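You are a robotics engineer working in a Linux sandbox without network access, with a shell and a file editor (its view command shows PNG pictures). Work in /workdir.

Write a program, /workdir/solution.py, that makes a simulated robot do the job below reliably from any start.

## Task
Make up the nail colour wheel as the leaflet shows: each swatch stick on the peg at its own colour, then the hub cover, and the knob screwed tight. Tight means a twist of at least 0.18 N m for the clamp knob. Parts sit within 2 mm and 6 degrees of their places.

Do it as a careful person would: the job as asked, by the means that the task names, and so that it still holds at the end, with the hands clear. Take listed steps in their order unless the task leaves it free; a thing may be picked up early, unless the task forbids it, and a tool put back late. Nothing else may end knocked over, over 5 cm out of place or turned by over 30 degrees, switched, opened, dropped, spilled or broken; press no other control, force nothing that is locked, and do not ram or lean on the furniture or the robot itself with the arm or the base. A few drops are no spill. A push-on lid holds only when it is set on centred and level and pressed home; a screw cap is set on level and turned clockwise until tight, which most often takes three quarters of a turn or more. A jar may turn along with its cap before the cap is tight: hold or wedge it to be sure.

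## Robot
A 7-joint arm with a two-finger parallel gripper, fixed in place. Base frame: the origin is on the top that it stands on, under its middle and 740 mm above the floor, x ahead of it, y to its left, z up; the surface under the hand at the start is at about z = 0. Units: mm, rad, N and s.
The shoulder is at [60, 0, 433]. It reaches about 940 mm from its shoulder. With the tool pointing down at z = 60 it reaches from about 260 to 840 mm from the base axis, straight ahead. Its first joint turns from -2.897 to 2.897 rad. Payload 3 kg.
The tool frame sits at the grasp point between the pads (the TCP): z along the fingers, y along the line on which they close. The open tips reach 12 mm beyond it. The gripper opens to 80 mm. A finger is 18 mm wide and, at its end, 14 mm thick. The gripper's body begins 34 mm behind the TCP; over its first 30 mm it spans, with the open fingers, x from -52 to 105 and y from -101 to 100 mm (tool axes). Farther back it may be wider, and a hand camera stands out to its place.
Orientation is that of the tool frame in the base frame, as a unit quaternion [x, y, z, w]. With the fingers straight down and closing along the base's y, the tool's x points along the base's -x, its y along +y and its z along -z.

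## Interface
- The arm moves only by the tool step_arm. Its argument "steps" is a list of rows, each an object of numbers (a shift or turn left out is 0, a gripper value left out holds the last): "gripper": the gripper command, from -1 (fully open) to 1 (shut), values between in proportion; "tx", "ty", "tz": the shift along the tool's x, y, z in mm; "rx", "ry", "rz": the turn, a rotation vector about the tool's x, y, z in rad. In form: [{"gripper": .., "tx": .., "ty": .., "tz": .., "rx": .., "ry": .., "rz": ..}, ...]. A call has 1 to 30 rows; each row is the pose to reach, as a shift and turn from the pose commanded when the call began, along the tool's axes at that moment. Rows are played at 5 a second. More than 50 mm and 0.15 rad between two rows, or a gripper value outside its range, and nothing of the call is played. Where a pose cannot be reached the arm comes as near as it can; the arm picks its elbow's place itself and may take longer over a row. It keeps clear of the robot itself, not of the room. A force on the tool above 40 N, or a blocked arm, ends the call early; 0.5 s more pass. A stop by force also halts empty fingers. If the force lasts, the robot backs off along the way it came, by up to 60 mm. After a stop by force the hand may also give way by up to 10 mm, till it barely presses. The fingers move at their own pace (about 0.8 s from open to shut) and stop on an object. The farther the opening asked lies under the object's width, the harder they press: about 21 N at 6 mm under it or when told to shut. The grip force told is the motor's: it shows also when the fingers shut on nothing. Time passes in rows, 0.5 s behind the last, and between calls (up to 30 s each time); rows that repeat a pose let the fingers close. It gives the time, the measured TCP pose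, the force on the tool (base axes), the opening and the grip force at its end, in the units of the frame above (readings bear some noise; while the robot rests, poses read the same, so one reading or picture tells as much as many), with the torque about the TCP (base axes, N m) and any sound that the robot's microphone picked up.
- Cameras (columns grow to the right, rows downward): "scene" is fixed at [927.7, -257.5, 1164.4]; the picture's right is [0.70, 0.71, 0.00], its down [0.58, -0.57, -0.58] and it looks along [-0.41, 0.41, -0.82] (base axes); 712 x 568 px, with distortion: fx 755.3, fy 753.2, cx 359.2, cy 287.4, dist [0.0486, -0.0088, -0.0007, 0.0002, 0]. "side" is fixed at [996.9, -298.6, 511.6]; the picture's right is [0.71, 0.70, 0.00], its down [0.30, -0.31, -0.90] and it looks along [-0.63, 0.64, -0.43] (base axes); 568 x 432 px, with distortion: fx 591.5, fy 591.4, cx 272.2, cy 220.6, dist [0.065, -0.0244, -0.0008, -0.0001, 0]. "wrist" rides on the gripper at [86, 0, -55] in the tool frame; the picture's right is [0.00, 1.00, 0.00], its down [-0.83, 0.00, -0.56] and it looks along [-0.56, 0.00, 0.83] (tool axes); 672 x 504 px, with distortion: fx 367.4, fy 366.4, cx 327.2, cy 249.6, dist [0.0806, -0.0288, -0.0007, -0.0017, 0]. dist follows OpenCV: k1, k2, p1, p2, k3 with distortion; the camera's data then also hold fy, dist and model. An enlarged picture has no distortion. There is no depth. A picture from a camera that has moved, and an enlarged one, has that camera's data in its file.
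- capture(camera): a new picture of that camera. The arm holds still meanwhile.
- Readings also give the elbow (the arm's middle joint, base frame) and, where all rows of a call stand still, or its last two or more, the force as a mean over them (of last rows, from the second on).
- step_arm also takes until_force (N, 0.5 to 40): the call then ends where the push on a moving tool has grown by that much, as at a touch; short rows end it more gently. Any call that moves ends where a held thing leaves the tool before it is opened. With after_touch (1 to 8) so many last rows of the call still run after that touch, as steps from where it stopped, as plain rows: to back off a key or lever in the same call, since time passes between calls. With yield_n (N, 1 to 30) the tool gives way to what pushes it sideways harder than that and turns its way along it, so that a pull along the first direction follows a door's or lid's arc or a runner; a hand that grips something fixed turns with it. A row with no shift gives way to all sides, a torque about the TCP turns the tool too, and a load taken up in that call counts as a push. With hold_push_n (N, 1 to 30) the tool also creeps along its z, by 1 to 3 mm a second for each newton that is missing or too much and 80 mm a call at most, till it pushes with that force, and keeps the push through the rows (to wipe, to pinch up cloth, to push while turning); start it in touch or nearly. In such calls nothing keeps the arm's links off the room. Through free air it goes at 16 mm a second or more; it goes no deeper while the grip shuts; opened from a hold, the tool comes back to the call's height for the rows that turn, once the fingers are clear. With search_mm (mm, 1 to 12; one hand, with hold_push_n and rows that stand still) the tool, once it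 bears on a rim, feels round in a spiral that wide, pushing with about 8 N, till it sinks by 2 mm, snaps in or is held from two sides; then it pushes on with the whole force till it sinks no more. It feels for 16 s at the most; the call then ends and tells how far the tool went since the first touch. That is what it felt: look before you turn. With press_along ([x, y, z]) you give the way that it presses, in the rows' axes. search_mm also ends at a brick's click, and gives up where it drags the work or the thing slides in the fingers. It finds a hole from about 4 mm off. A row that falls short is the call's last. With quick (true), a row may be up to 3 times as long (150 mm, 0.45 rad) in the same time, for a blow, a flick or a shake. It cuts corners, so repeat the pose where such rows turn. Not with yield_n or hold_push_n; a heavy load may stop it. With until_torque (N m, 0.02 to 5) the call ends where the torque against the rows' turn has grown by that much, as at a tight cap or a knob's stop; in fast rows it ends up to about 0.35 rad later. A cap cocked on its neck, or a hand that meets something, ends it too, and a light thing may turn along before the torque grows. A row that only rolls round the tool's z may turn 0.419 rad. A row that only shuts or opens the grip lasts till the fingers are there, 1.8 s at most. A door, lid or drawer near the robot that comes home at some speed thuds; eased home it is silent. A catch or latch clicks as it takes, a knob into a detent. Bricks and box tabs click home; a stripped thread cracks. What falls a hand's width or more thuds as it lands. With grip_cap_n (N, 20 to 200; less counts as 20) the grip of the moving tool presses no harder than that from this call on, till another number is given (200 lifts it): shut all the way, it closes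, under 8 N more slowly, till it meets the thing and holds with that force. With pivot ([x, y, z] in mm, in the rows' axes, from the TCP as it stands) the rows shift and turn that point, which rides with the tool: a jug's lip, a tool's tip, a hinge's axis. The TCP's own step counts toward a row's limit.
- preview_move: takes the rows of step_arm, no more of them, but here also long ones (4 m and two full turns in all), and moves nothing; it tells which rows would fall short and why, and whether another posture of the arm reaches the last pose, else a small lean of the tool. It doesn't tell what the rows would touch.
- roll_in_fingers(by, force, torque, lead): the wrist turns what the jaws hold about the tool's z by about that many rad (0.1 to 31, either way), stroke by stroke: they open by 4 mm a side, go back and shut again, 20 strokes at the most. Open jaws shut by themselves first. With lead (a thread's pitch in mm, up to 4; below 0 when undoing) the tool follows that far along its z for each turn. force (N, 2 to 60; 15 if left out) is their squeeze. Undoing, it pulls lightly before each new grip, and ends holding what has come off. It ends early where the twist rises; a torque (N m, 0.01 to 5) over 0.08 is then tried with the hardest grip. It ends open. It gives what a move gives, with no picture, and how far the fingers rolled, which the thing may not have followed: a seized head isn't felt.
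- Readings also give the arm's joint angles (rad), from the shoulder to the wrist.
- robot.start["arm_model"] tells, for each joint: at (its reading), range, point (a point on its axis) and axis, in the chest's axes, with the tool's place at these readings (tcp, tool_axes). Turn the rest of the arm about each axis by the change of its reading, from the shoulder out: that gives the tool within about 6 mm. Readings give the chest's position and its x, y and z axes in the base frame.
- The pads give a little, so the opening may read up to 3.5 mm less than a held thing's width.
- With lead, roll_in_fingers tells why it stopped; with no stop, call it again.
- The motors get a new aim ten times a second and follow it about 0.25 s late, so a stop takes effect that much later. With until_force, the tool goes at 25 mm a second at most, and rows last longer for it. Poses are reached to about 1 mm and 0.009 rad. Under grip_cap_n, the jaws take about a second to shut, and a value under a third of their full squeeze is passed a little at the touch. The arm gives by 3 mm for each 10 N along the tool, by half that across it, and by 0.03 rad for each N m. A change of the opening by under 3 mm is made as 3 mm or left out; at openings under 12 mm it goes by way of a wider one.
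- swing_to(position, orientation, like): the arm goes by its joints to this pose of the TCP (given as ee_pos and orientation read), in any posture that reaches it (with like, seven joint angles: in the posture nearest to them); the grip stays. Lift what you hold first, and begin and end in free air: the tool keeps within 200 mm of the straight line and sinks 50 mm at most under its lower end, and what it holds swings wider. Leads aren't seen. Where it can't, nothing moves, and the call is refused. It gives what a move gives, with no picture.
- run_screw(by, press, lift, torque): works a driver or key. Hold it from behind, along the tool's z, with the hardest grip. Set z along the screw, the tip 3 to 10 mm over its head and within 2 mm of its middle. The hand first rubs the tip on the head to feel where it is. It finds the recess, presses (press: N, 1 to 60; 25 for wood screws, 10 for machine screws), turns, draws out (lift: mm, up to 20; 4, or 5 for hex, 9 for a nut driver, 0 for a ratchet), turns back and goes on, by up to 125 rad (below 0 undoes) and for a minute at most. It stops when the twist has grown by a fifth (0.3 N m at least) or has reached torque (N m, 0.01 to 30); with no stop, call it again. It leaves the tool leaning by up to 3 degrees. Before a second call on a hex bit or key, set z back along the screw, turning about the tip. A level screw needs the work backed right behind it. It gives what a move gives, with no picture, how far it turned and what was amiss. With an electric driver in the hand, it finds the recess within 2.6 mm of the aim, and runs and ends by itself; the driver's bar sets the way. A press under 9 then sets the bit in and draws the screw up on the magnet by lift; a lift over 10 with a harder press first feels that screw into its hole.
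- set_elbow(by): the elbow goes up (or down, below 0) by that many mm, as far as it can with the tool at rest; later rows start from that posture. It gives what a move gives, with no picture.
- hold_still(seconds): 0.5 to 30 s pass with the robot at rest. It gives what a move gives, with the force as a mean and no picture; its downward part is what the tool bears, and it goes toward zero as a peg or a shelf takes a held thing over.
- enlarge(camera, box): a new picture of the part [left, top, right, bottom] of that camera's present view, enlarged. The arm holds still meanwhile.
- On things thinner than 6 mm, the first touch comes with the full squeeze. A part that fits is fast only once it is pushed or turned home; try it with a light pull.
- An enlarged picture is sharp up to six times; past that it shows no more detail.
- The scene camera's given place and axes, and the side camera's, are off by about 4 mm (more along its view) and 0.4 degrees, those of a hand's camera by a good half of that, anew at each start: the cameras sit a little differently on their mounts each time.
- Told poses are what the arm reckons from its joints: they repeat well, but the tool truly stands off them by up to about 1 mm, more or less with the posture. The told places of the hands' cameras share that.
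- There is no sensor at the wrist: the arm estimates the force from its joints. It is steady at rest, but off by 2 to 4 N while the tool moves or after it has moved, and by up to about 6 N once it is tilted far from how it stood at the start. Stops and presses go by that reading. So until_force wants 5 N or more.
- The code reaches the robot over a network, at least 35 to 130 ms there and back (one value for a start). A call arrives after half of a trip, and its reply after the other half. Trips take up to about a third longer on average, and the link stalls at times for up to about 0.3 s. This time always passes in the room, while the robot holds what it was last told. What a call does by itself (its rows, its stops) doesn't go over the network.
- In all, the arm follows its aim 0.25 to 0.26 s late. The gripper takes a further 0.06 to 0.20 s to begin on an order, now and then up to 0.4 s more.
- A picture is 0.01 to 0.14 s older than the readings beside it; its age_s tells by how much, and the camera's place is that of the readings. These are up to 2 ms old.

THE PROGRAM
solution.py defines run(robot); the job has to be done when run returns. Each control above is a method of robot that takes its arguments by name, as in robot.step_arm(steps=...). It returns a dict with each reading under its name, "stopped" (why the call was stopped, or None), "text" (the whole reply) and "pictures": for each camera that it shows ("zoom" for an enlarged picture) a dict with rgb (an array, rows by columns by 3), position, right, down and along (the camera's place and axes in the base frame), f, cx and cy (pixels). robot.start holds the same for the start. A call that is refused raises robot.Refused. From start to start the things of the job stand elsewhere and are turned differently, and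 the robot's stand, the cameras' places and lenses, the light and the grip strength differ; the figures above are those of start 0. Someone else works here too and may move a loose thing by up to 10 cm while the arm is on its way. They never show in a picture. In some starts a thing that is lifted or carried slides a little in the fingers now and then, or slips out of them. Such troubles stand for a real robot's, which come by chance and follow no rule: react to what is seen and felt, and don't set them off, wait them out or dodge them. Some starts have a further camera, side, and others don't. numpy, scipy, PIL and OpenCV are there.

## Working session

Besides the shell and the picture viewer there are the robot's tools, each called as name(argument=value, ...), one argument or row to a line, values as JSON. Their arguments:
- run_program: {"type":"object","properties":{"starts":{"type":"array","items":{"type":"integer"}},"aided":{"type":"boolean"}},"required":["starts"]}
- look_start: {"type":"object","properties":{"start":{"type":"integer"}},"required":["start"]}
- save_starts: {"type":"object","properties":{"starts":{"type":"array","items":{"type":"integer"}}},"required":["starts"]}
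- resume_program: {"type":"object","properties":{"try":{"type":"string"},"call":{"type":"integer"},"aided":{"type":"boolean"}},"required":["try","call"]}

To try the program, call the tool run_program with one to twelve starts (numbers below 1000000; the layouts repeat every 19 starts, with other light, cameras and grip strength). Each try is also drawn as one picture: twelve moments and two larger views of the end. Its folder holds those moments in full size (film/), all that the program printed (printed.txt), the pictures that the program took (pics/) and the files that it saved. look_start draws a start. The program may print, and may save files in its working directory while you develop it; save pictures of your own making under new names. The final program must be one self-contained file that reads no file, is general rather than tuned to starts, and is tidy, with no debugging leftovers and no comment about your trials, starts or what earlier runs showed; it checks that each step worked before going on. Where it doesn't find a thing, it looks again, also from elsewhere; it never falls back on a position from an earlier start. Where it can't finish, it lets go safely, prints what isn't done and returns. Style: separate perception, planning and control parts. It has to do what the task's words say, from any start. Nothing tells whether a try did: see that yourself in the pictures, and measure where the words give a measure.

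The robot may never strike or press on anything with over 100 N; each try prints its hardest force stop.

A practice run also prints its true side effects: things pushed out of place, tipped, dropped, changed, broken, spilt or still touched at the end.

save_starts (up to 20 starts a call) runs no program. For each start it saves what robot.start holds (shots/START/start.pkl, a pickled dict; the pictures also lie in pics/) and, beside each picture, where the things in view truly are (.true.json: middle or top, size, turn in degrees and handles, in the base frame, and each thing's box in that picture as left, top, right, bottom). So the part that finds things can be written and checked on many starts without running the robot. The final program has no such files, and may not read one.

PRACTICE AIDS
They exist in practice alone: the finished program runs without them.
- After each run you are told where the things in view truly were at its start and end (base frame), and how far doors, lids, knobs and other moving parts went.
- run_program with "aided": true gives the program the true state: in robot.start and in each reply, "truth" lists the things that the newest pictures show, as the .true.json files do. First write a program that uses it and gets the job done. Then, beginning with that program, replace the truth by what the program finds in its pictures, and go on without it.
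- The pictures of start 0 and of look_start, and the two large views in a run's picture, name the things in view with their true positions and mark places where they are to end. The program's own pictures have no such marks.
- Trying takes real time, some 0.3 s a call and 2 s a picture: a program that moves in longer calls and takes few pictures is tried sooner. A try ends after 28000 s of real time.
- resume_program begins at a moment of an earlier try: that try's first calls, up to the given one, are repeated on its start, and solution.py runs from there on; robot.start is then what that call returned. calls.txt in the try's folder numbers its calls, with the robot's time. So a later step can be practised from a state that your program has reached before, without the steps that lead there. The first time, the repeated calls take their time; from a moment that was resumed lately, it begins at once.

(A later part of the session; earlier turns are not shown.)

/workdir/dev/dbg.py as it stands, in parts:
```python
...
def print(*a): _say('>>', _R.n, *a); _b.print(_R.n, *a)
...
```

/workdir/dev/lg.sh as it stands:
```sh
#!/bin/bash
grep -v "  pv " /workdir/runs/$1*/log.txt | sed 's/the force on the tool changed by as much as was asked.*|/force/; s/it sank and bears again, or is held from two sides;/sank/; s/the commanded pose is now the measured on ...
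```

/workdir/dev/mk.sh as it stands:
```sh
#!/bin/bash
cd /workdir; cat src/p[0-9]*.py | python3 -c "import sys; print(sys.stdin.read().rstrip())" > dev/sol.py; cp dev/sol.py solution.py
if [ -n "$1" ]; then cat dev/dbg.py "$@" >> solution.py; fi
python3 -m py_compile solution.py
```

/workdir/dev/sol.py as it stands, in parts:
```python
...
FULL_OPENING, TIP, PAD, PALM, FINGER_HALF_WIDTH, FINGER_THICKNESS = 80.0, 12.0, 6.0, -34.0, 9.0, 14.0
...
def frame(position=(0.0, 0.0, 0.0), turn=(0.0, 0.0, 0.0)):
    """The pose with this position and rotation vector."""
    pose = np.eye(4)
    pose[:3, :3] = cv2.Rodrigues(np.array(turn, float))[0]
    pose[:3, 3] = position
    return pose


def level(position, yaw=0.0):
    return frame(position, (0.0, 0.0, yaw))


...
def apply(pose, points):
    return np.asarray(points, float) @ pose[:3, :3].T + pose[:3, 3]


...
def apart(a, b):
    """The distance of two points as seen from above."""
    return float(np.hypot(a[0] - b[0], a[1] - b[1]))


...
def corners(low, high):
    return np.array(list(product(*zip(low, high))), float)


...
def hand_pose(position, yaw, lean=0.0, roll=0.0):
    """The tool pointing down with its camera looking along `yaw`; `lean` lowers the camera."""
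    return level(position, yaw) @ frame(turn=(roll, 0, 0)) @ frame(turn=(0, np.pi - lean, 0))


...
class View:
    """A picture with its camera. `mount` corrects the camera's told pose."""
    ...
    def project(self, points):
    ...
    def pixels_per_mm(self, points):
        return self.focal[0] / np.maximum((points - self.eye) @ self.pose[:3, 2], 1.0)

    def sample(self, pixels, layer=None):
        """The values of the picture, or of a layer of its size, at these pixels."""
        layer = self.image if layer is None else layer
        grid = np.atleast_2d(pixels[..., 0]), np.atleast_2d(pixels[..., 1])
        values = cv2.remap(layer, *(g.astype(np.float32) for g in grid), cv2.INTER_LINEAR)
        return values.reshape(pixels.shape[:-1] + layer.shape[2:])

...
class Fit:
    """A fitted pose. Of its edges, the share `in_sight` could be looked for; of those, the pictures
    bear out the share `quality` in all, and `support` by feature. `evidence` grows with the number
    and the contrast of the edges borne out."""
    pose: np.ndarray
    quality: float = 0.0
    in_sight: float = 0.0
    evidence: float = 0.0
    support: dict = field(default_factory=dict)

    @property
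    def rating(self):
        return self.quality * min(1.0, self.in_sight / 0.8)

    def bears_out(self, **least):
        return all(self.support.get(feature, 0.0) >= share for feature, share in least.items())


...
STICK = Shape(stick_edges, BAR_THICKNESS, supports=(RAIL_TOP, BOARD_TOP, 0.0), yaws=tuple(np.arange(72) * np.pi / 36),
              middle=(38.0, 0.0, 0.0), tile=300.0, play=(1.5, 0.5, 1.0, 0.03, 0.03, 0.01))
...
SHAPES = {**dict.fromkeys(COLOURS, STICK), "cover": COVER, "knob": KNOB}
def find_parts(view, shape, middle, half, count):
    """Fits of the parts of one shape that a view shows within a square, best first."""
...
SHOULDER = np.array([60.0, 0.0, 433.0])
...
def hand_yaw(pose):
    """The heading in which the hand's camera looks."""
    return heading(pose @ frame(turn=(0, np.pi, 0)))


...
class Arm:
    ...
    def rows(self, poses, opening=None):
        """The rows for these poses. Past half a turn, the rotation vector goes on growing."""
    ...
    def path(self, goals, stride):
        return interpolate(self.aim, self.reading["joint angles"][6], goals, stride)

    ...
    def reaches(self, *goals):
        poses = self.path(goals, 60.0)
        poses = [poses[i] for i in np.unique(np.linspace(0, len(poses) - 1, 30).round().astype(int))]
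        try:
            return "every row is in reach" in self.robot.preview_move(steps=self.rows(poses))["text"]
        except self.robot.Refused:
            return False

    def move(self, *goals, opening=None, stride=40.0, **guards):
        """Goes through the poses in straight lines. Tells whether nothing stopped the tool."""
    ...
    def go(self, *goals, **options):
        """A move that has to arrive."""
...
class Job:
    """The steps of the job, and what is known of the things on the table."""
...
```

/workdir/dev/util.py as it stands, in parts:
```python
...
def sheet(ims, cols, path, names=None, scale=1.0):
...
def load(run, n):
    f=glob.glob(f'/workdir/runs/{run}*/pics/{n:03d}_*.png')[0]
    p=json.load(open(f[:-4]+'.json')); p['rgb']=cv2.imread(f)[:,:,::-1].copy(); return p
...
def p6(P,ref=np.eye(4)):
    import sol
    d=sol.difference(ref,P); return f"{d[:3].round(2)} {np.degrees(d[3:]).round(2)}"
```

```bash
cd /workdir && cat > dev/x_geo.py <<'E'
import re
def run(robot):
    job = Job(robot); arm = job.arm
    out = {}
    def zoom(cam, point, half, tag):
        v = View(robot.start['pictures'][cam]); p = v.project(np.array(point, float)); s = v.pixels_per_mm(np.array(point, float))
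        h, w = v.image.shape[:2]
        box = [int(max(p[0]-half*s, 0)), int(max(p[1]-half*s, 0)), int(min(p[0]+half*s, w)), int(min(p[1]+half*s, h))]
        try:
            r = robot.enlarge(camera=cam, box=box)
            pic = dict(r['pictures']['zoom']); out[tag] = (pic, arm.pose, arm.opening)
        except robot.Refused as e: _b.print(tag, e)
    v = View(robot.start['pictures']['side'])
    place = np.array([120., 380., 170.])
    az = np.arctan2(*(place - v.eye)[1::-1])
    for k, d in enumerate((np.pi/2, 0.0)):
        arm.go(hand_pose(place, az + d), opening=42.0)
        zoom('side', place + [0, 0, 50], 130, f'hand{k}')
        zoom('side', place, 45, f'tips{k}')
    zoom('side', (150, 218, 85), 60, 'corner_side')
    for k, (p, yaw) in enumerate((((250, 330, 200), 3.8), ((100, 380, 200), 4.6))):
        arm.go(hand_pose((300, 330, 200), hand_yaw(arm.aim))); arm.go(hand_pose((300, 330, 200), yaw))
        arm.move(hand_pose(p, yaw, -0.3))
        out[f'wrist{k}'] = (dict(robot.capture(camera='wrist')['pictures']['wrist']), arm.pose, arm.opening)
    _pk.dump(out, open('geo.pkl', 'wb'))
    def limit(poses):
        t = robot.preview_move(steps=arm.rows(poses))['text']
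        m = re.search(r'row (\d+)', t.split('(')[0] if 'every row' not in t else '')
        return (int(m.group(1)) if m else None), t
    for yaw, name in ((np.pi/2, 'cam in'), (-np.pi/2, 'cam out'), (np.pi, 'cam +x')):
        arm.go(hand_pose((300, 330, 200), hand_yaw(arm.aim))); arm.go(hand_pose((300, 330, 200), yaw + np.pi)); arm.go(hand_pose((300, 330, 200), yaw + np.pi))
        arm.go(hand_pose((100, 400, 200), yaw + np.pi))
        for z in (40, 60, 70, 90):
            for lean in (0, 10, -10, 20, -20):
                if z != 40 and lean: continue
                y0 = 400 if name == 'cam +x' else 330
                ys = y0 - 4.0 * np.arange(30)
                n, t = limit([hand_pose((70, y, z), yaw + np.pi, np.radians(lean)) for y in ys])
                _b.print(name, 'yaw', round(yaw+np.pi, 2), z, lean, n and ys[n-1], t[t.find('(')+1:][:70])
E
dev/mk.sh dev/x_geo.py
```

```text
(no output)
```

run_program(
  starts=[2],
  aided=true,
)

```text
start 2: the program ran to its end; ended at 52 s after 53 calls; force stops 0; side effects: none; picture: runs/022_start2/film.png
truly, at the start (base frame, mm): colour wheel base middle [440.0, 300.0, 30.0], turned 87.0 degrees; swatch stick middle [193.0, 221.0, 34.0], turned -172.0 degrees; swatch stick middle [633.0, 308.0, 34.0], turned 0.0 degrees; swatch stick middle [178.0, 334.0, 34.0], turned -172.0 degrees; swatch stick middle [198.0, 183.0, 34.0], turned -172.0 degrees; swatch stick middle [633.0, 384.0, 34.0], turned 0.0 degrees; swatch stick middle [633.0, 232.0, 34.0], turned 0.0 degrees; swatch stick middle [183.0, 296.0, 34.0], turned -172.0 degrees; swatch stick middle [633.0, 194.0, 34.0], turned 0.0 degrees; swatch stick middle [173.0, 371.0, 34.0], turned -172.0 degrees; swatch stick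 middle [633.0, 346.0, 34.0], turned 0.0 degrees; swatch stick middle [188.0, 258.0, 34.0], turned -172.0 degrees; swatch stick middle [633.0, 270.0, 34.0], turned 0.0 degrees; hub cover middle [72.0, 262.0, 31.0], turned -172.0 degrees; clamp knob middle [748.0, 269.0, 31.0], turned 180.0 degrees; colour wheel parts board middle [133.0, 270.0, 16.0], turned 8.0 degrees
truly, at the end (base frame, mm): colour wheel base middle [440.0, 300.0, 30.0], turned 87.0 degrees; swatch stick middle [193.0, 221.0, 34.0], turned -172.0 degrees; swatch stick middle [633.0, 308.0, 34.0], turned 0.0 degrees; swatch stick middle [178.0, 334.0, 34.0], turned -172.0 degrees; swatch stick middle [198.0, 183.0, 34.0], turned -172.0 degrees; swatch stick middle [633.0, 384.0, 34.0], turned 0.0 degrees; swatch stick middle [633.0, 232.0, 34.0], turned 0.0 degrees; swatch stick middle [183.0, 296.0, 34.0], turned -172.0 degrees; swatch stick middle [633.0, 194.0, 34.0], turned 0.0 degrees; swatch stick middle [173.0, 371.0, 34.0], turned -172.0 degrees; swatch stick middle [633.0, 346.0, 34.0], turned 0.0 degrees; swatch stick middle [188.0, 258.0, 34.0], turned -172.0 degrees; swatch stick middle [633.0, 270.0, 34.0], turned 0.0 degrees; hub cover middle [72.0, 262.0, 31.0], turned -172.0 degrees; clamp knob middle [748.0, 269.0, 31.0], turned 180.0 degrees; colour wheel parts board middle [133.0, 270.0, 16.0], turned 8.0 degrees
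cam in yaw 4.71 40 0 266.0 row 17: the arm would meet the robot's body; short by 3.0 mm and 0.0 r
cam in yaw 4.71 40 10 254.0 row 20: the arm would meet the robot's body; short by 7.0 mm and 0.0 r
cam in yaw 4.71 40 -10 274.0 row 15: the arm would meet the robot's body; short by 7.0 mm and 0.0 r
cam in yaw 4.71 40 20 246.0 row 22: the arm would meet the robot's body; short by 5.0 mm and 0.0 r
cam in yaw 4.71 40 -20 290.0 row 11: the arm would meet the robot's body; short by 4.0 mm and 0.0 r
cam in yaw 4.71 60 0 234.0 row 25: the arm would meet the robot's body; short by 5.0 mm and 0.0 r
cam in yaw 4.71 70 0 222.0 row 28: the arm would meet the robot's body; short by 6.0 mm and 0.0 r
cam in yaw 4.71 90 0 222.0 row 28: the arm would meet the robot's body; short by 5.0 mm and 0.0 r
cam out yaw 1.57 40 0 318.0 row 4: the arm would meet the robot's body; short by 3.0 mm and 0.0 ra
cam out yaw 1.57 40 10 330.0 row 1: the arm would meet the robot's body; short by 14.0 mm and 0.017
cam out yaw 1.57 40 -10 222.0 row 28: the arm would meet the robot's body; short by 6.0 mm and 0.0 r
cam out yaw 1.57 40 20 330.0 row 1: joint 6 at its end (1 is at the shoulder); short by 43.0 mm and
cam out yaw 1.57 40 -20 214.0 row 30: the arm would meet the robot's body; short by 7.0 mm and 0.0 r
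cam out yaw 1.57 60 0 230.0 row 26: the arm would meet the robot's body; short by 5.0 mm and 0.0 r
cam out yaw 1.57 70 0 222.0 row 28: the arm would meet the robot's body; short by 7.0 mm and 0.0 r
cam out yaw 1.57 90 0 222.0 row 28: the arm would meet the robot's body; short by 5.0 mm and 0.0 r
cam +x yaw 6.28 40 0 312.0 row 23: the arm would meet the robot's body; short by 6.0 mm and 0.0 r
cam +x yaw 6.28 40 10 312.0 row 23: the arm would meet the robot's body; short by 6.0 mm and 0.0 r
cam +x yaw 6.28 40 -10 312.0 row 23: the arm would meet the robot's body; short by 6.0 mm and 0.0 r
cam +x yaw 6.28 40 20 400.0 row 1: the arm would meet the robot's body; short by 24.0 mm and 0.052
cam +x yaw 6.28 40 -20 312.0 row 23: the arm would meet the robot's body; short by 6.0 mm and 0.0 r
cam +x yaw 6.28 60 0 312.0 row 23: the arm would meet the robot's body; short by 5.0 mm and 0.0 r
cam +x yaw 6.28 70 0 None every row is in reach
cam +x yaw 6.28 90 0 None every row is in reach
```

```bash
cd /workdir && cat > dev/t_plate.py <<'E'
import pickle,numpy as np,cv2,sys
sys.path.insert(0,'dev')
from util import *
from sol import *
o=pickle.load(open('runs/022_start2/geo.pkl','rb'))
def box_edges(lo,hi):
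    c=corners(lo,hi); return [(c[i],c[j]) for i in range(8) for j in range(i) if np.sum(c[i]!=c[j])==1]
def drawl(im,v,segs,col):
    for a,b in segs:
        cv2.polylines(im,[v.project(np.linspace(a,b,20)).round().astype(np.int32)],False,col,1)
ims=[]
for tag,(pic,H,w) in o.items():
    v=View(pic); im=v.image.astype(np.uint8).copy()
    print(tag,im.shape)
    if 'hand' in tag or 'tips' in tag:
        st=10 if 'hand' in tag else 5
        for a in range(-110,111,st):
            for z in range(-100,21,st):
                p=v.project(apply(H,(a,0,z) if tag[-1]=='0' else (0,a,z))).round().astype(int)
                cv2.circle(im,tuple(map(int,p)),2 if a%50==0 and z%50==0 else 1,(255,0,0) if a==0 or z==0 else (0,160,255),-1)
    else:
        drawl(im,v,box_edges((-195,-130,70),(150,218,100)),(255,0,0))
    ims.append(im)
sheet(ims[:4],2,'dev/a.png',list(o)[:4]); sheet(ims[4:],3,'dev/b.png',list(o)[4:])
E
python3 dev/t_plate.py
```

```text
hand0 (434, 568, 3)
tips0 (434, 568, 3)
hand1 (434, 568, 3)
tips1 (434, 568, 3)
corner_side (434, 568, 3)
wrist0 (504, 672, 3)
wrist1 (504, 672, 3)
```

View /workdir/dev/a.png

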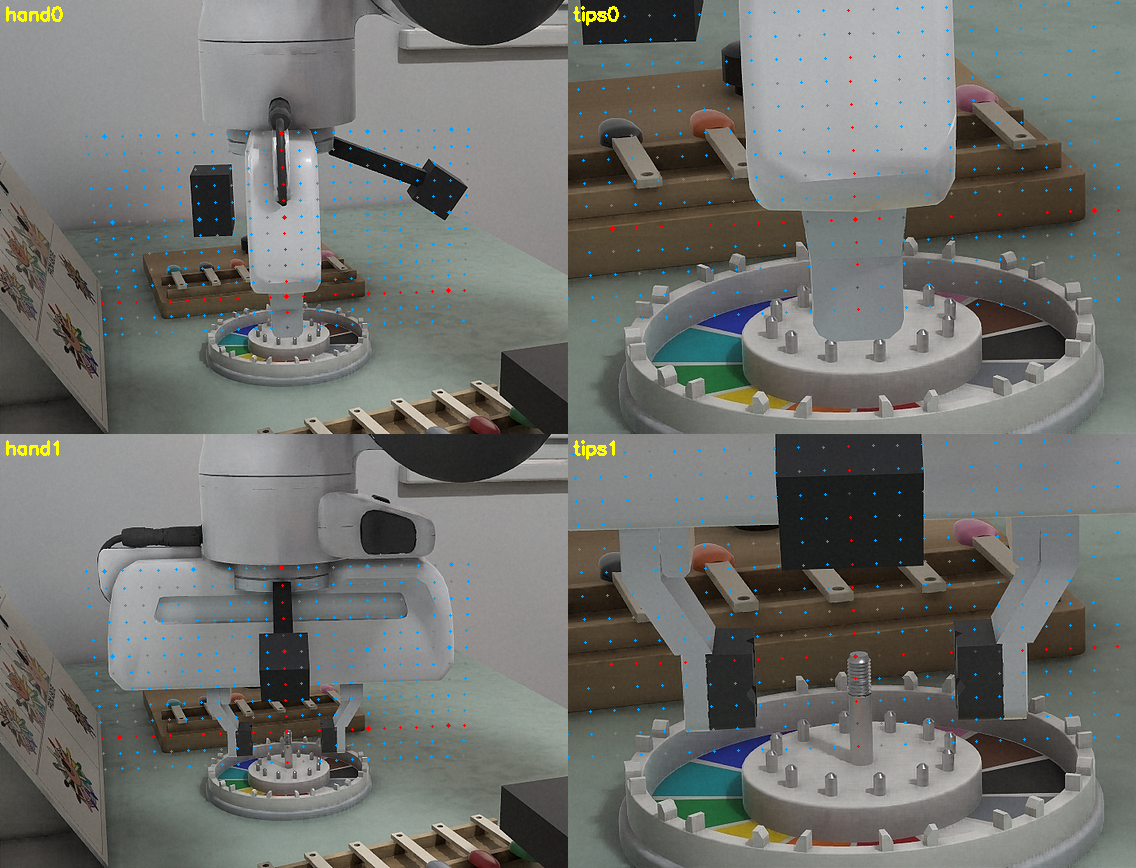

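View /workdir/dev/b.png

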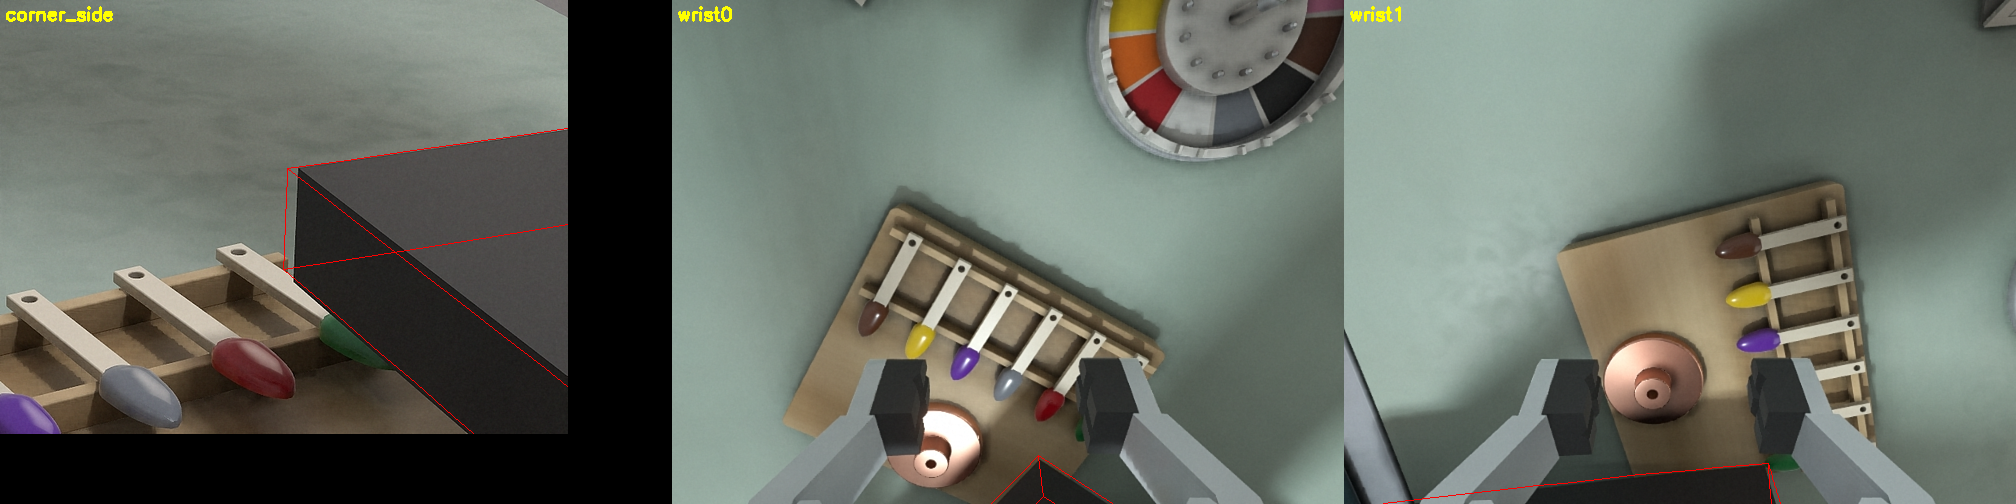

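```bash
cd /workdir && grep -h -E "  grasp " runs/019*/log.txt runs/02[01]*/log.txt | sort | uniq -c | sort -k3 | head -50; grep -E "  grasp " runs/021_start1/log.txt runs/020_start1/log.txt runs/021_start17/log.txt; python3 - <<'E'
import pickle,numpy as np,sys,cv2
sys.path.insert(0,'/workdir/dev')
from sol import *
L=pickle.load(open('/workdir/dev/layouts.pkl','rb'))
for n,(a,c,y) in zip(['W',*SHAPES,'b'],L[1]): print(n,a,c,y)
o=pickle.load(open('/workdir/runs/022_start2/geo.pkl','rb'))
pic,H,w=o['wrist0']; v=View(pic)
f=find_parts(v,STICK,(183,296),60,5)
P=sorted(f,key=lambda f:apart(apply(f.pose,STICK.middle),(183,296)))[0].pose
x,y=np.meshgrid(np.arange(-30,100,0.2),np.arange(-130,130,0.2))
im=v.sample(v.project(apply(P,np.stack([x,y,0*x-4],-1)))).astype(np.uint8)
for k in range(-20,100,10): cv2.line(im,(int((k+30)*5),0),(int((k+30)*5),30 if k%50 else 60),(255,0,0),1); cv2.line(im,(int((k+30)*5),720),(int((k+30)*5),740 if k%50 else 760),(255,0,0),1)
cv2.imwrite('/workdir/dev/a.png',np.rot90(im)[:,:,::-1])
E
```

```text
      1   grasp cover [  5. -12.  98.] 3.12
      2   grasp cover [  7.   8. -80.] -0.52
      1   grasp cover [  8.   8. -87.] -0.0
      1   grasp cover [  8.   8. -88.] -0.0
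      1   grasp cover [ 13. -11.  97.] 3.14
      2   grasp cover [ 4. -4. 86.] 3.14
      1   grasp cover [16.  0. 90.] 3.18
      2   grasp cover [16.  0. 92.] 3.18
      3   grasp cover [16.  1. 92.] 3.18
      6   grasp cover [16.  1. 93.] 3.18
      1   grasp green [-0. -5.  0.] 2.22
      2   grasp green [-10.  -4.  -9.] 2.62
      1   grasp green [-5.  0.  0.] 2.55
      1   grasp green [-5. -0.  0.] 2.32
      1   grasp green [-5. -0. -0.] 2.39
      2   grasp knob [-10.  -3.  33.] -1.57
      2   grasp knob [-5. -2. 46.] -1.05
      1   grasp red [  0.  -0. -10.] 2.54
      1   grasp red [ -0.  -0. -10.] 2.53
      1   grasp red [-5. -0.  0.] 2.13
runs/021_start17/log.txt:  grasp red [-5. -0.  0.] 2.13
runs/021_start17/log.txt:  grasp green [-0. -5.  0.] 2.22
runs/021_start17/log.txt:  grasp cover [ 13. -11.  97.] 3.14
runs/021_start17/log.txt:  grasp cover [  5. -12.  98.] 3.12
W colour wheel base [326.0, -100.0, 30.0] -67.0
red swatch stick [418.0, 106.0, 34.0] 67.0
orange swatch stick [180.0, -254.0, 34.0] -141.0
yellow swatch stick [523.0, 62.0, 34.0] 67.0
green swatch stick [383.0, 121.0, 34.0] 67.0
teal swatch stick [228.0, -313.0, 34.0] -141.0
blue swatch stick [132.0, -195.0, 34.0] -141.0
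purple swatch stick [488.0, 77.0, 34.0] 67.0
pink swatch stick [108.0, -166.0, 34.0] -141.0
brown swatch stick [558.0, 48.0, 34.0] 67.0
black swatch stick [204.0, -283.0, 34.0] -141.0
grey swatch stick [453.0, 92.0, 34.0] 67.0
white swatch stick [156.0, -225.0, 34.0] -141.0
cover hub cover [515.0, 191.0, 31.0] 67.0
knob clamp knob [67.0, -297.0, 31.0] 39.0
b colour wheel parts board [491.0, 133.0, 16.0] -113.0
```

View /workdir/dev/a.png

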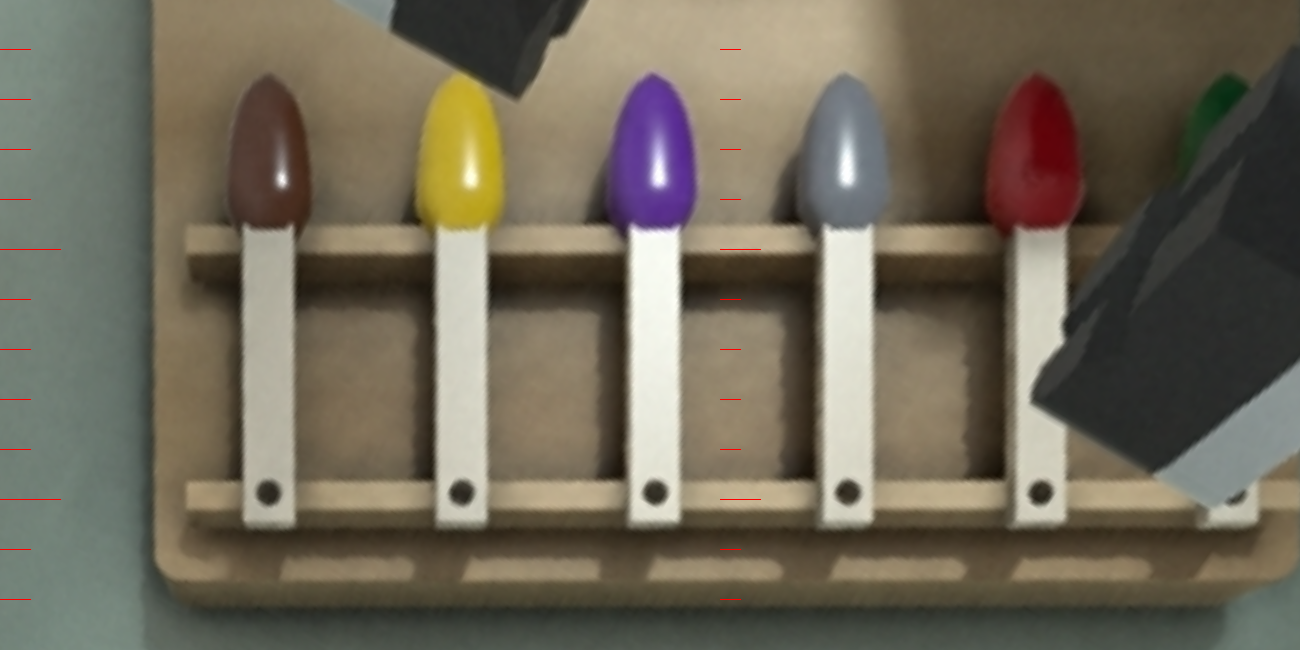

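```bash
cd /workdir && cat > dev/t_room.py <<'E'
import pickle,numpy as np,sys
sys.path.insert(0,'/workdir/dev')
from sol import *
np.set_printoptions(suppress=True,linewidth=200)
L=pickle.load(open('/workdir/dev/layouts.pkl','rb'))
HAND=np.array([*product((-20.,20.),np.linspace(-101,101,21),(-36.,-50.,-65.,-80.)),
 *[(x,y,z) for (x,z),y in product(((94,-44),(84,-52),(73,-60),(106,-62),(-30,-40),(-54,-40),(-54,-60),(-54,-80)),(-15,0,15))]])
LO,HI=np.array([-195,-130,66.]),np.array([150,218,100.])
def clearance(P):
    p=apply(P,HAND); d=np.maximum(LO-p,p-HI); return np.where((d<0).all(1),d.max(1),np.linalg.norm(np.maximum(d,0),axis=1)).min()
def wrist(P):
    f=apply(P,(0,0,-207.)); z=P[:3,2]; r=SHOULDER-f; r-=z*(r@z); return np.linalg.norm(f+88*r/np.linalg.norm(r)-SHOULDER)
for lay,name in ((1,'pink'),(1,'blue'),(1,'white'),(17,'green'),(6,'green')):
    _,c,y=L[lay][1+list(SHAPES).index(name)]
    part=level((c[0],c[1],35),np.radians(y))@frame((-38.6,0,0))
    res=[]
    for along,s,r,l,deep in product((23,26,29,32,35,38),range(-50,51,5),range(-30,31,5),range(-40,21,5),(6,4,3)):
        if lay!=1 and (abs(s)>20 or abs(r)>15): continue
        S,R,Ln=np.radians([s,r,l])
        G=frame((along,0,-2))@hand_pose((0,0,0),S,Ln,R)@frame((0,0,deep-TIP))
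        P=part@G
        if clearance(P)<3 or wrist(P)<216: continue
        ax=G[:3,1]; g=2*(np.abs(ax[1])**-1*(5+4)+9*abs(np.tan(S))+2*abs(np.sin(R)))
        tips=apply(G,[(x,sd*(g/2+yy),TIP) for x in (-9,9) for sd in (-1,1) for yy in (0,14)])
        low=tips[tips[:,2]<-3.3]
        if tips[:,2].min()<-14 or (len(low) and (low[:,0].min()<5 or low[:,0].max()>47.5)): continue
        res.append((abs(s)+abs(r)+0.7*abs(l)+2*(6-deep)+0.3*abs(along-29),along,s,r,l,deep,round(g),round(clearance(P),1),round(wrist(P))))
    res.sort(); print(lay,name,len(res)); [print('  ',r) for r in res[:8]]
E
time python3 dev/t_room.py
```

```text
1 pink 30
   (58.0, 29, 30, 0, -40, 6, 31, np.float64(4.7), 285)
   (60.4, 26, 35, 0, -35, 6, 35, np.float64(7.6), 269)
   (61.3, 23, 35, 0, -35, 6, 35, np.float64(5.8), 268)
   (62.9, 26, 30, 0, -40, 4, 31, np.float64(4.0), 283)
   (63.8, 23, 35, 0, -30, 3, 35, np.float64(3.3), 252)
   (63.9, 26, 35, 0, -40, 6, 35, np.float64(11.5), 287)
   (64.8, 23, 35, 0, -40, 6, 35, np.float64(9.6), 285)
   (64.9, 26, 30, 0, -40, 3, 31, np.float64(4.6), 283)
1 blue 767
   (26.9, 32, 0, -20, 0, 3, 21, np.float64(3.2), 257)
   (27.8, 35, 0, -20, 0, 3, 21, np.float64(4.3), 257)
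   (28.7, 38, 0, -20, 0, 3, 21, np.float64(5.8), 258)
   (29.5, 29, 0, -20, -5, 3, 21, np.float64(4.9), 259)
   (30.4, 26, 0, -20, -5, 3, 21, np.float64(4.4), 259)
   (30.4, 32, 0, -20, -5, 3, 21, np.float64(6.0), 260)
   (31.0, 29, 5, -20, 0, 3, 22, np.float64(3.3), 255)
   (31.3, 23, 0, -20, -5, 3, 21, np.float64(4.4), 258)
1 white 4682
   (2.6999999999999997, 38, 0, 0, 0, 6, 18, np.float64(3.5), 244)
   (5.3, 35, 0, 0, -5, 6, 18, np.float64(4.0), 245)
   (5.9, 32, 5, 0, 0, 6, 20, np.float64(4.3), 243)
   (6.199999999999999, 38, 0, 0, -5, 6, 18, np.float64(5.9), 246)
   (6.699999999999999, 38, 0, 0, 0, 4, 18, np.float64(3.5), 242)
   (6.8, 35, 0, -5, 0, 6, 18, np.float64(4.8), 251)
   (6.8, 35, 5, 0, 0, 6, 20, np.float64(6.2), 243)
   (7.699999999999999, 38, 0, -5, 0, 6, 18, np.float64(6.7), 251)
17 green 2839
   (0.8999999999999999, 26, 0, 0, 0, 6, 18, np.float64(5.1), 224)
   (1.7999999999999998, 23, 0, 0, 0, 6, 18, np.float64(8.1), 225)
   (3.5, 29, 0, 0, 5, 6, 18, np.float64(6.3), 227)
   (4.4, 26, 0, 0, 5, 6, 18, np.float64(9.3), 228)
   (4.4, 32, 0, 0, 5, 6, 18, np.float64(3.3), 226)
   (4.9, 26, 0, 0, 0, 4, 18, np.float64(5.1), 223)
   (5.0, 29, 5, 0, 0, 6, 20, np.float64(3.0), 223)
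   (5.3, 23, 0, 0, 5, 6, 18, np.float64(12.2), 229)
6 green 681
   (11.4, 26, 0, 0, 15, 6, 18, np.float64(4.2), 240)
   (12.3, 23, 0, 0, 15, 6, 18, np.float64(7.1), 242)
   (13.8, 23, 0, 5, 10, 6, 18, np.float64(3.1), 242)
   (13.8, 23, 5, 0, 10, 6, 20, np.float64(3.0), 236)
   (14.0, 29, 0, 0, 20, 6, 18, np.float64(6.4), 247)
   (14.9, 26, 0, 0, 20, 6, 18, np.float64(9.3), 249)
   (14.9, 32, 0, 0, 20, 6, 18, np.float64(3.4), 246)
   (15.4, 26, 0, 0, 15, 4, 18, np.float64(4.7), 239)
real	0m21.961s
user	0m21.535s
sys	0m0.087s
```

```bash
cd /workdir && dev/lg.sh 021_start1/../021_start1/. 2>/dev/null | head -5; grep -v "  pv " runs/021_start1/log.txt | sed -n 8,60p | cut -c1-230; sed -n 95,112p runs/021_start1/calls.txt; python3 - <<'E'
import pickle,numpy as np,sys,cv2
sys.path.insert(0,'/workdir/dev')
from util import *
o=pickle.load(open('/workdir/runs/021_start1/out.pkl','rb'))
ims=[];nm=[]
for l in o['log']:
    if 95<l['n']<115: ims.append(l['pic']['rgb']); nm.append(l['n']); print(l['n'],l['reading']['ee_pos'],l['reading']['joint angles'],l['reading']['force'],l['held'] is not None and p6(l['held']))
sheet(ims,3,'/workdir/dev/a.png',nm)
E
```

```text
  11 fit_empty_wheel [ 327.  -100.4   -0.1] [-0.   0.2 23. ] q=0.92 div:0.92 hub:1.00 rim:0.83
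  15 spot_wheel [0.84]
  15 fit_empty_wheel [326.8 -99.9  -0.2] [-0.2 -0.1 23. ] q=0.91 div:0.94 hub:1.00 rim:0.78
  19 spot_wheel [0.85]
  19 fit_empty_wheel [ 326.8 -100.1    0.1] [ 0.1 -0.3 23. ] q=0.90 div:0.90 hub:1.00 rim:0.80
  41 identify red [403.5  70.4  35.1] [-0.4  0.3  0.2] [ 0.   0.  -0.1]
  51 fit_held [ 1.1 -0.4  0.3] [ 0.2 -0.3 -0.1] q=0.98 end:1.00 hol:0.93 nai:1.00 roo:1.00 sid:1.00
  51 track_wheel [-0.3 -0.2 -0. ] [0. 0. 0.]
  53 fit_held [-0.5 -0.1  0.6] [0.2 0.1 0.1] q=1.00 end:1.00 hol:1.00 nai:1.00 roo:1.00 sid:1.00
  53 track_wheel [0.  0.1 0.1] [ 0.  0. -0.]
  59 track_wheel [-0.2  0.1 -0.1] [0. 0. 0.]
  59 fit_seated red q=1.00 nai:1.00 roo:1.00 sid:1.00
  67 identify orange [ 210.7 -229.5   35.7] [ 0.3 -0.9  0.7] [0.  0.  0.2]
  77 fit_held [1.4 0.  0.2] [-0.  -0.2  0. ] q=0.92 end:1.00 hol:0.71 nai:1.00 roo:1.00 sid:1.00
  77 track_wheel [ 0.2 -0.  -0. ] [ 0.  0. -0.]
  79 fit_held [-0.9 -0.1  0.7] [-0.   0.3 -0.1] q=1.00 end:1.00 hol:1.00 nai:1.00 roo:1.00 sid:1.00
  79 track_wheel [-0.1 -0.1  0. ] [ 0.  0. -0.]
  85 track_wheel [ 0.2 -0.2  0.1] [0. 0. 0.]
  85 fit_seated orange q=1.00 nai:1.00 roo:1.00 sid:1.00
  92 identify yellow [509.   26.7  34.9] [-0.4  1.   0.6] [0.  0.  0.2]
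  102 fit_held [ 0.8  0.5 -0.3] [-0.   2.2 -0.1] q=0.98 end:1.00 hol:0.93 nai:1.00 roo:1.00 sid:1.00
  102 track_wheel [0.1 0.  0. ] [ 0.  0. -0.]
  104 fit_held [-0.7 -0.3  0.2] [-0.2  0.4 -0. ] q=1.00 end:1.00 hol:1.00 nai:1.00 roo:1.00 sid:1.00
  104 track_wheel [-0.2  0.2 -0.1] [0. 0. 0.]
   [107 186s step_arm] [373.1, -135.8, 31.4] F=[0.8, 0.7, 0.8] T=[-0.01, 0.26, 0.08] w=11.2 row 1: the force on the tool passed its limit at 40 N (the readings are from after the stop); the commanded pose is now the measured one  
  110 track_wheel [ 0.1 -0.2 -0.1] [0. 0. 0.]
  110 fit_seated yellow q=1.00 nai:1.00 roo:1.00 sid:1.00
  117 identify green [368.7  84.8  35.3] [-0.1 -0.   0.8] [0.  0.  0.1]
  127 fit_held [0.1 0.9 0.6] [ 0.2 -0.  -0.2] q=1.00 end:1.00 hol:1.00 nai:1.00 roo:1.00 sid:1.00
  127 track_wheel [0.1 0.1 0.3] [ 0.  0. -0.]
  129 fit_held [-0.4 -0.3  0.3] [0.2 0.4 0. ] q=1.00 end:1.00 hol:1.00 nai:1.00 roo:1.00 sid:1.00
  129 track_wheel [-0.1 -0.  -0.2] [0. 0. 0.]
  135 track_wheel [ 0.1 -0.   0. ] [0. 0. 0.]
  135 fit_seated green q=0.94 nai:0.83 roo:1.00 sid:1.00
  142 identify teal [ 259.2 -288.2   35.7] [-0.2 -1.1  1.1] [ 0.  0. -0.]
  152 fit_held [ 0.5  0.9 -0.1] [-0.4 -0.  -0.4] q=0.93 end:1.00 hol:0.71 nai:1.00 roo:1.00 sid:1.00
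  152 track_wheel [-0.  -0.1 -0.1] [ 0.  0. -0.]
  154 fit_held [ 0.1 -0.  -0.1] [ 0.1 -0.3  0.1] q=1.00 end:1.00 hol:1.00 nai:1.00 roo:1.00 sid:1.00
  154 track_wheel [-0.   0.1  0.2] [ 0.  0. -0.]
  160 track_wheel [-0.   0.1 -0.2] [0. 0. 0.]
  160 fit_seated teal q=1.00 nai:1.00 roo:1.00 sid:1.00
95 168.2 s step_arm
96 169.6 s step_arm
97 170.9 s step_arm
98 171.9 s step_arm
99 174.2 s step_arm
100 175.1 s set_elbow
101 179.1 s step_arm
102 179.2 s capture
103 181.4 s step_arm
104 181.5 s capture
105 183.0 s step_arm
106 184.8 s step_arm
107 185.8 s step_arm
108 187.0 s step_arm
109 188.3 s step_arm
110 188.4 s capture
111 189.7 s step_arm
112 190.7 s set_elbow
102 [373.8, -136.7, 99.6] [-0.419, 0.386, -0.009, 2.817, -0.061, -0.061, 0.276] [-0.1, -1.5, 0.7] [28.54  0.    4.48] [  0.  179.9   0. ]
104 [373.4, -135.5, 53.5] [-0.379, 0.588, -0.033, 2.758, -0.047, -0.236, 0.286] [0.1, -1.0, 1.2] [27.71  0.46  4.79] [   0.12 -177.92   -0.01]
110 [373.2, -135.6, 100.4] [-0.386, 0.391, -0.03, 2.838, -0.051, -0.126, 0.283] [1.8, -0.8, -0.8] False
```

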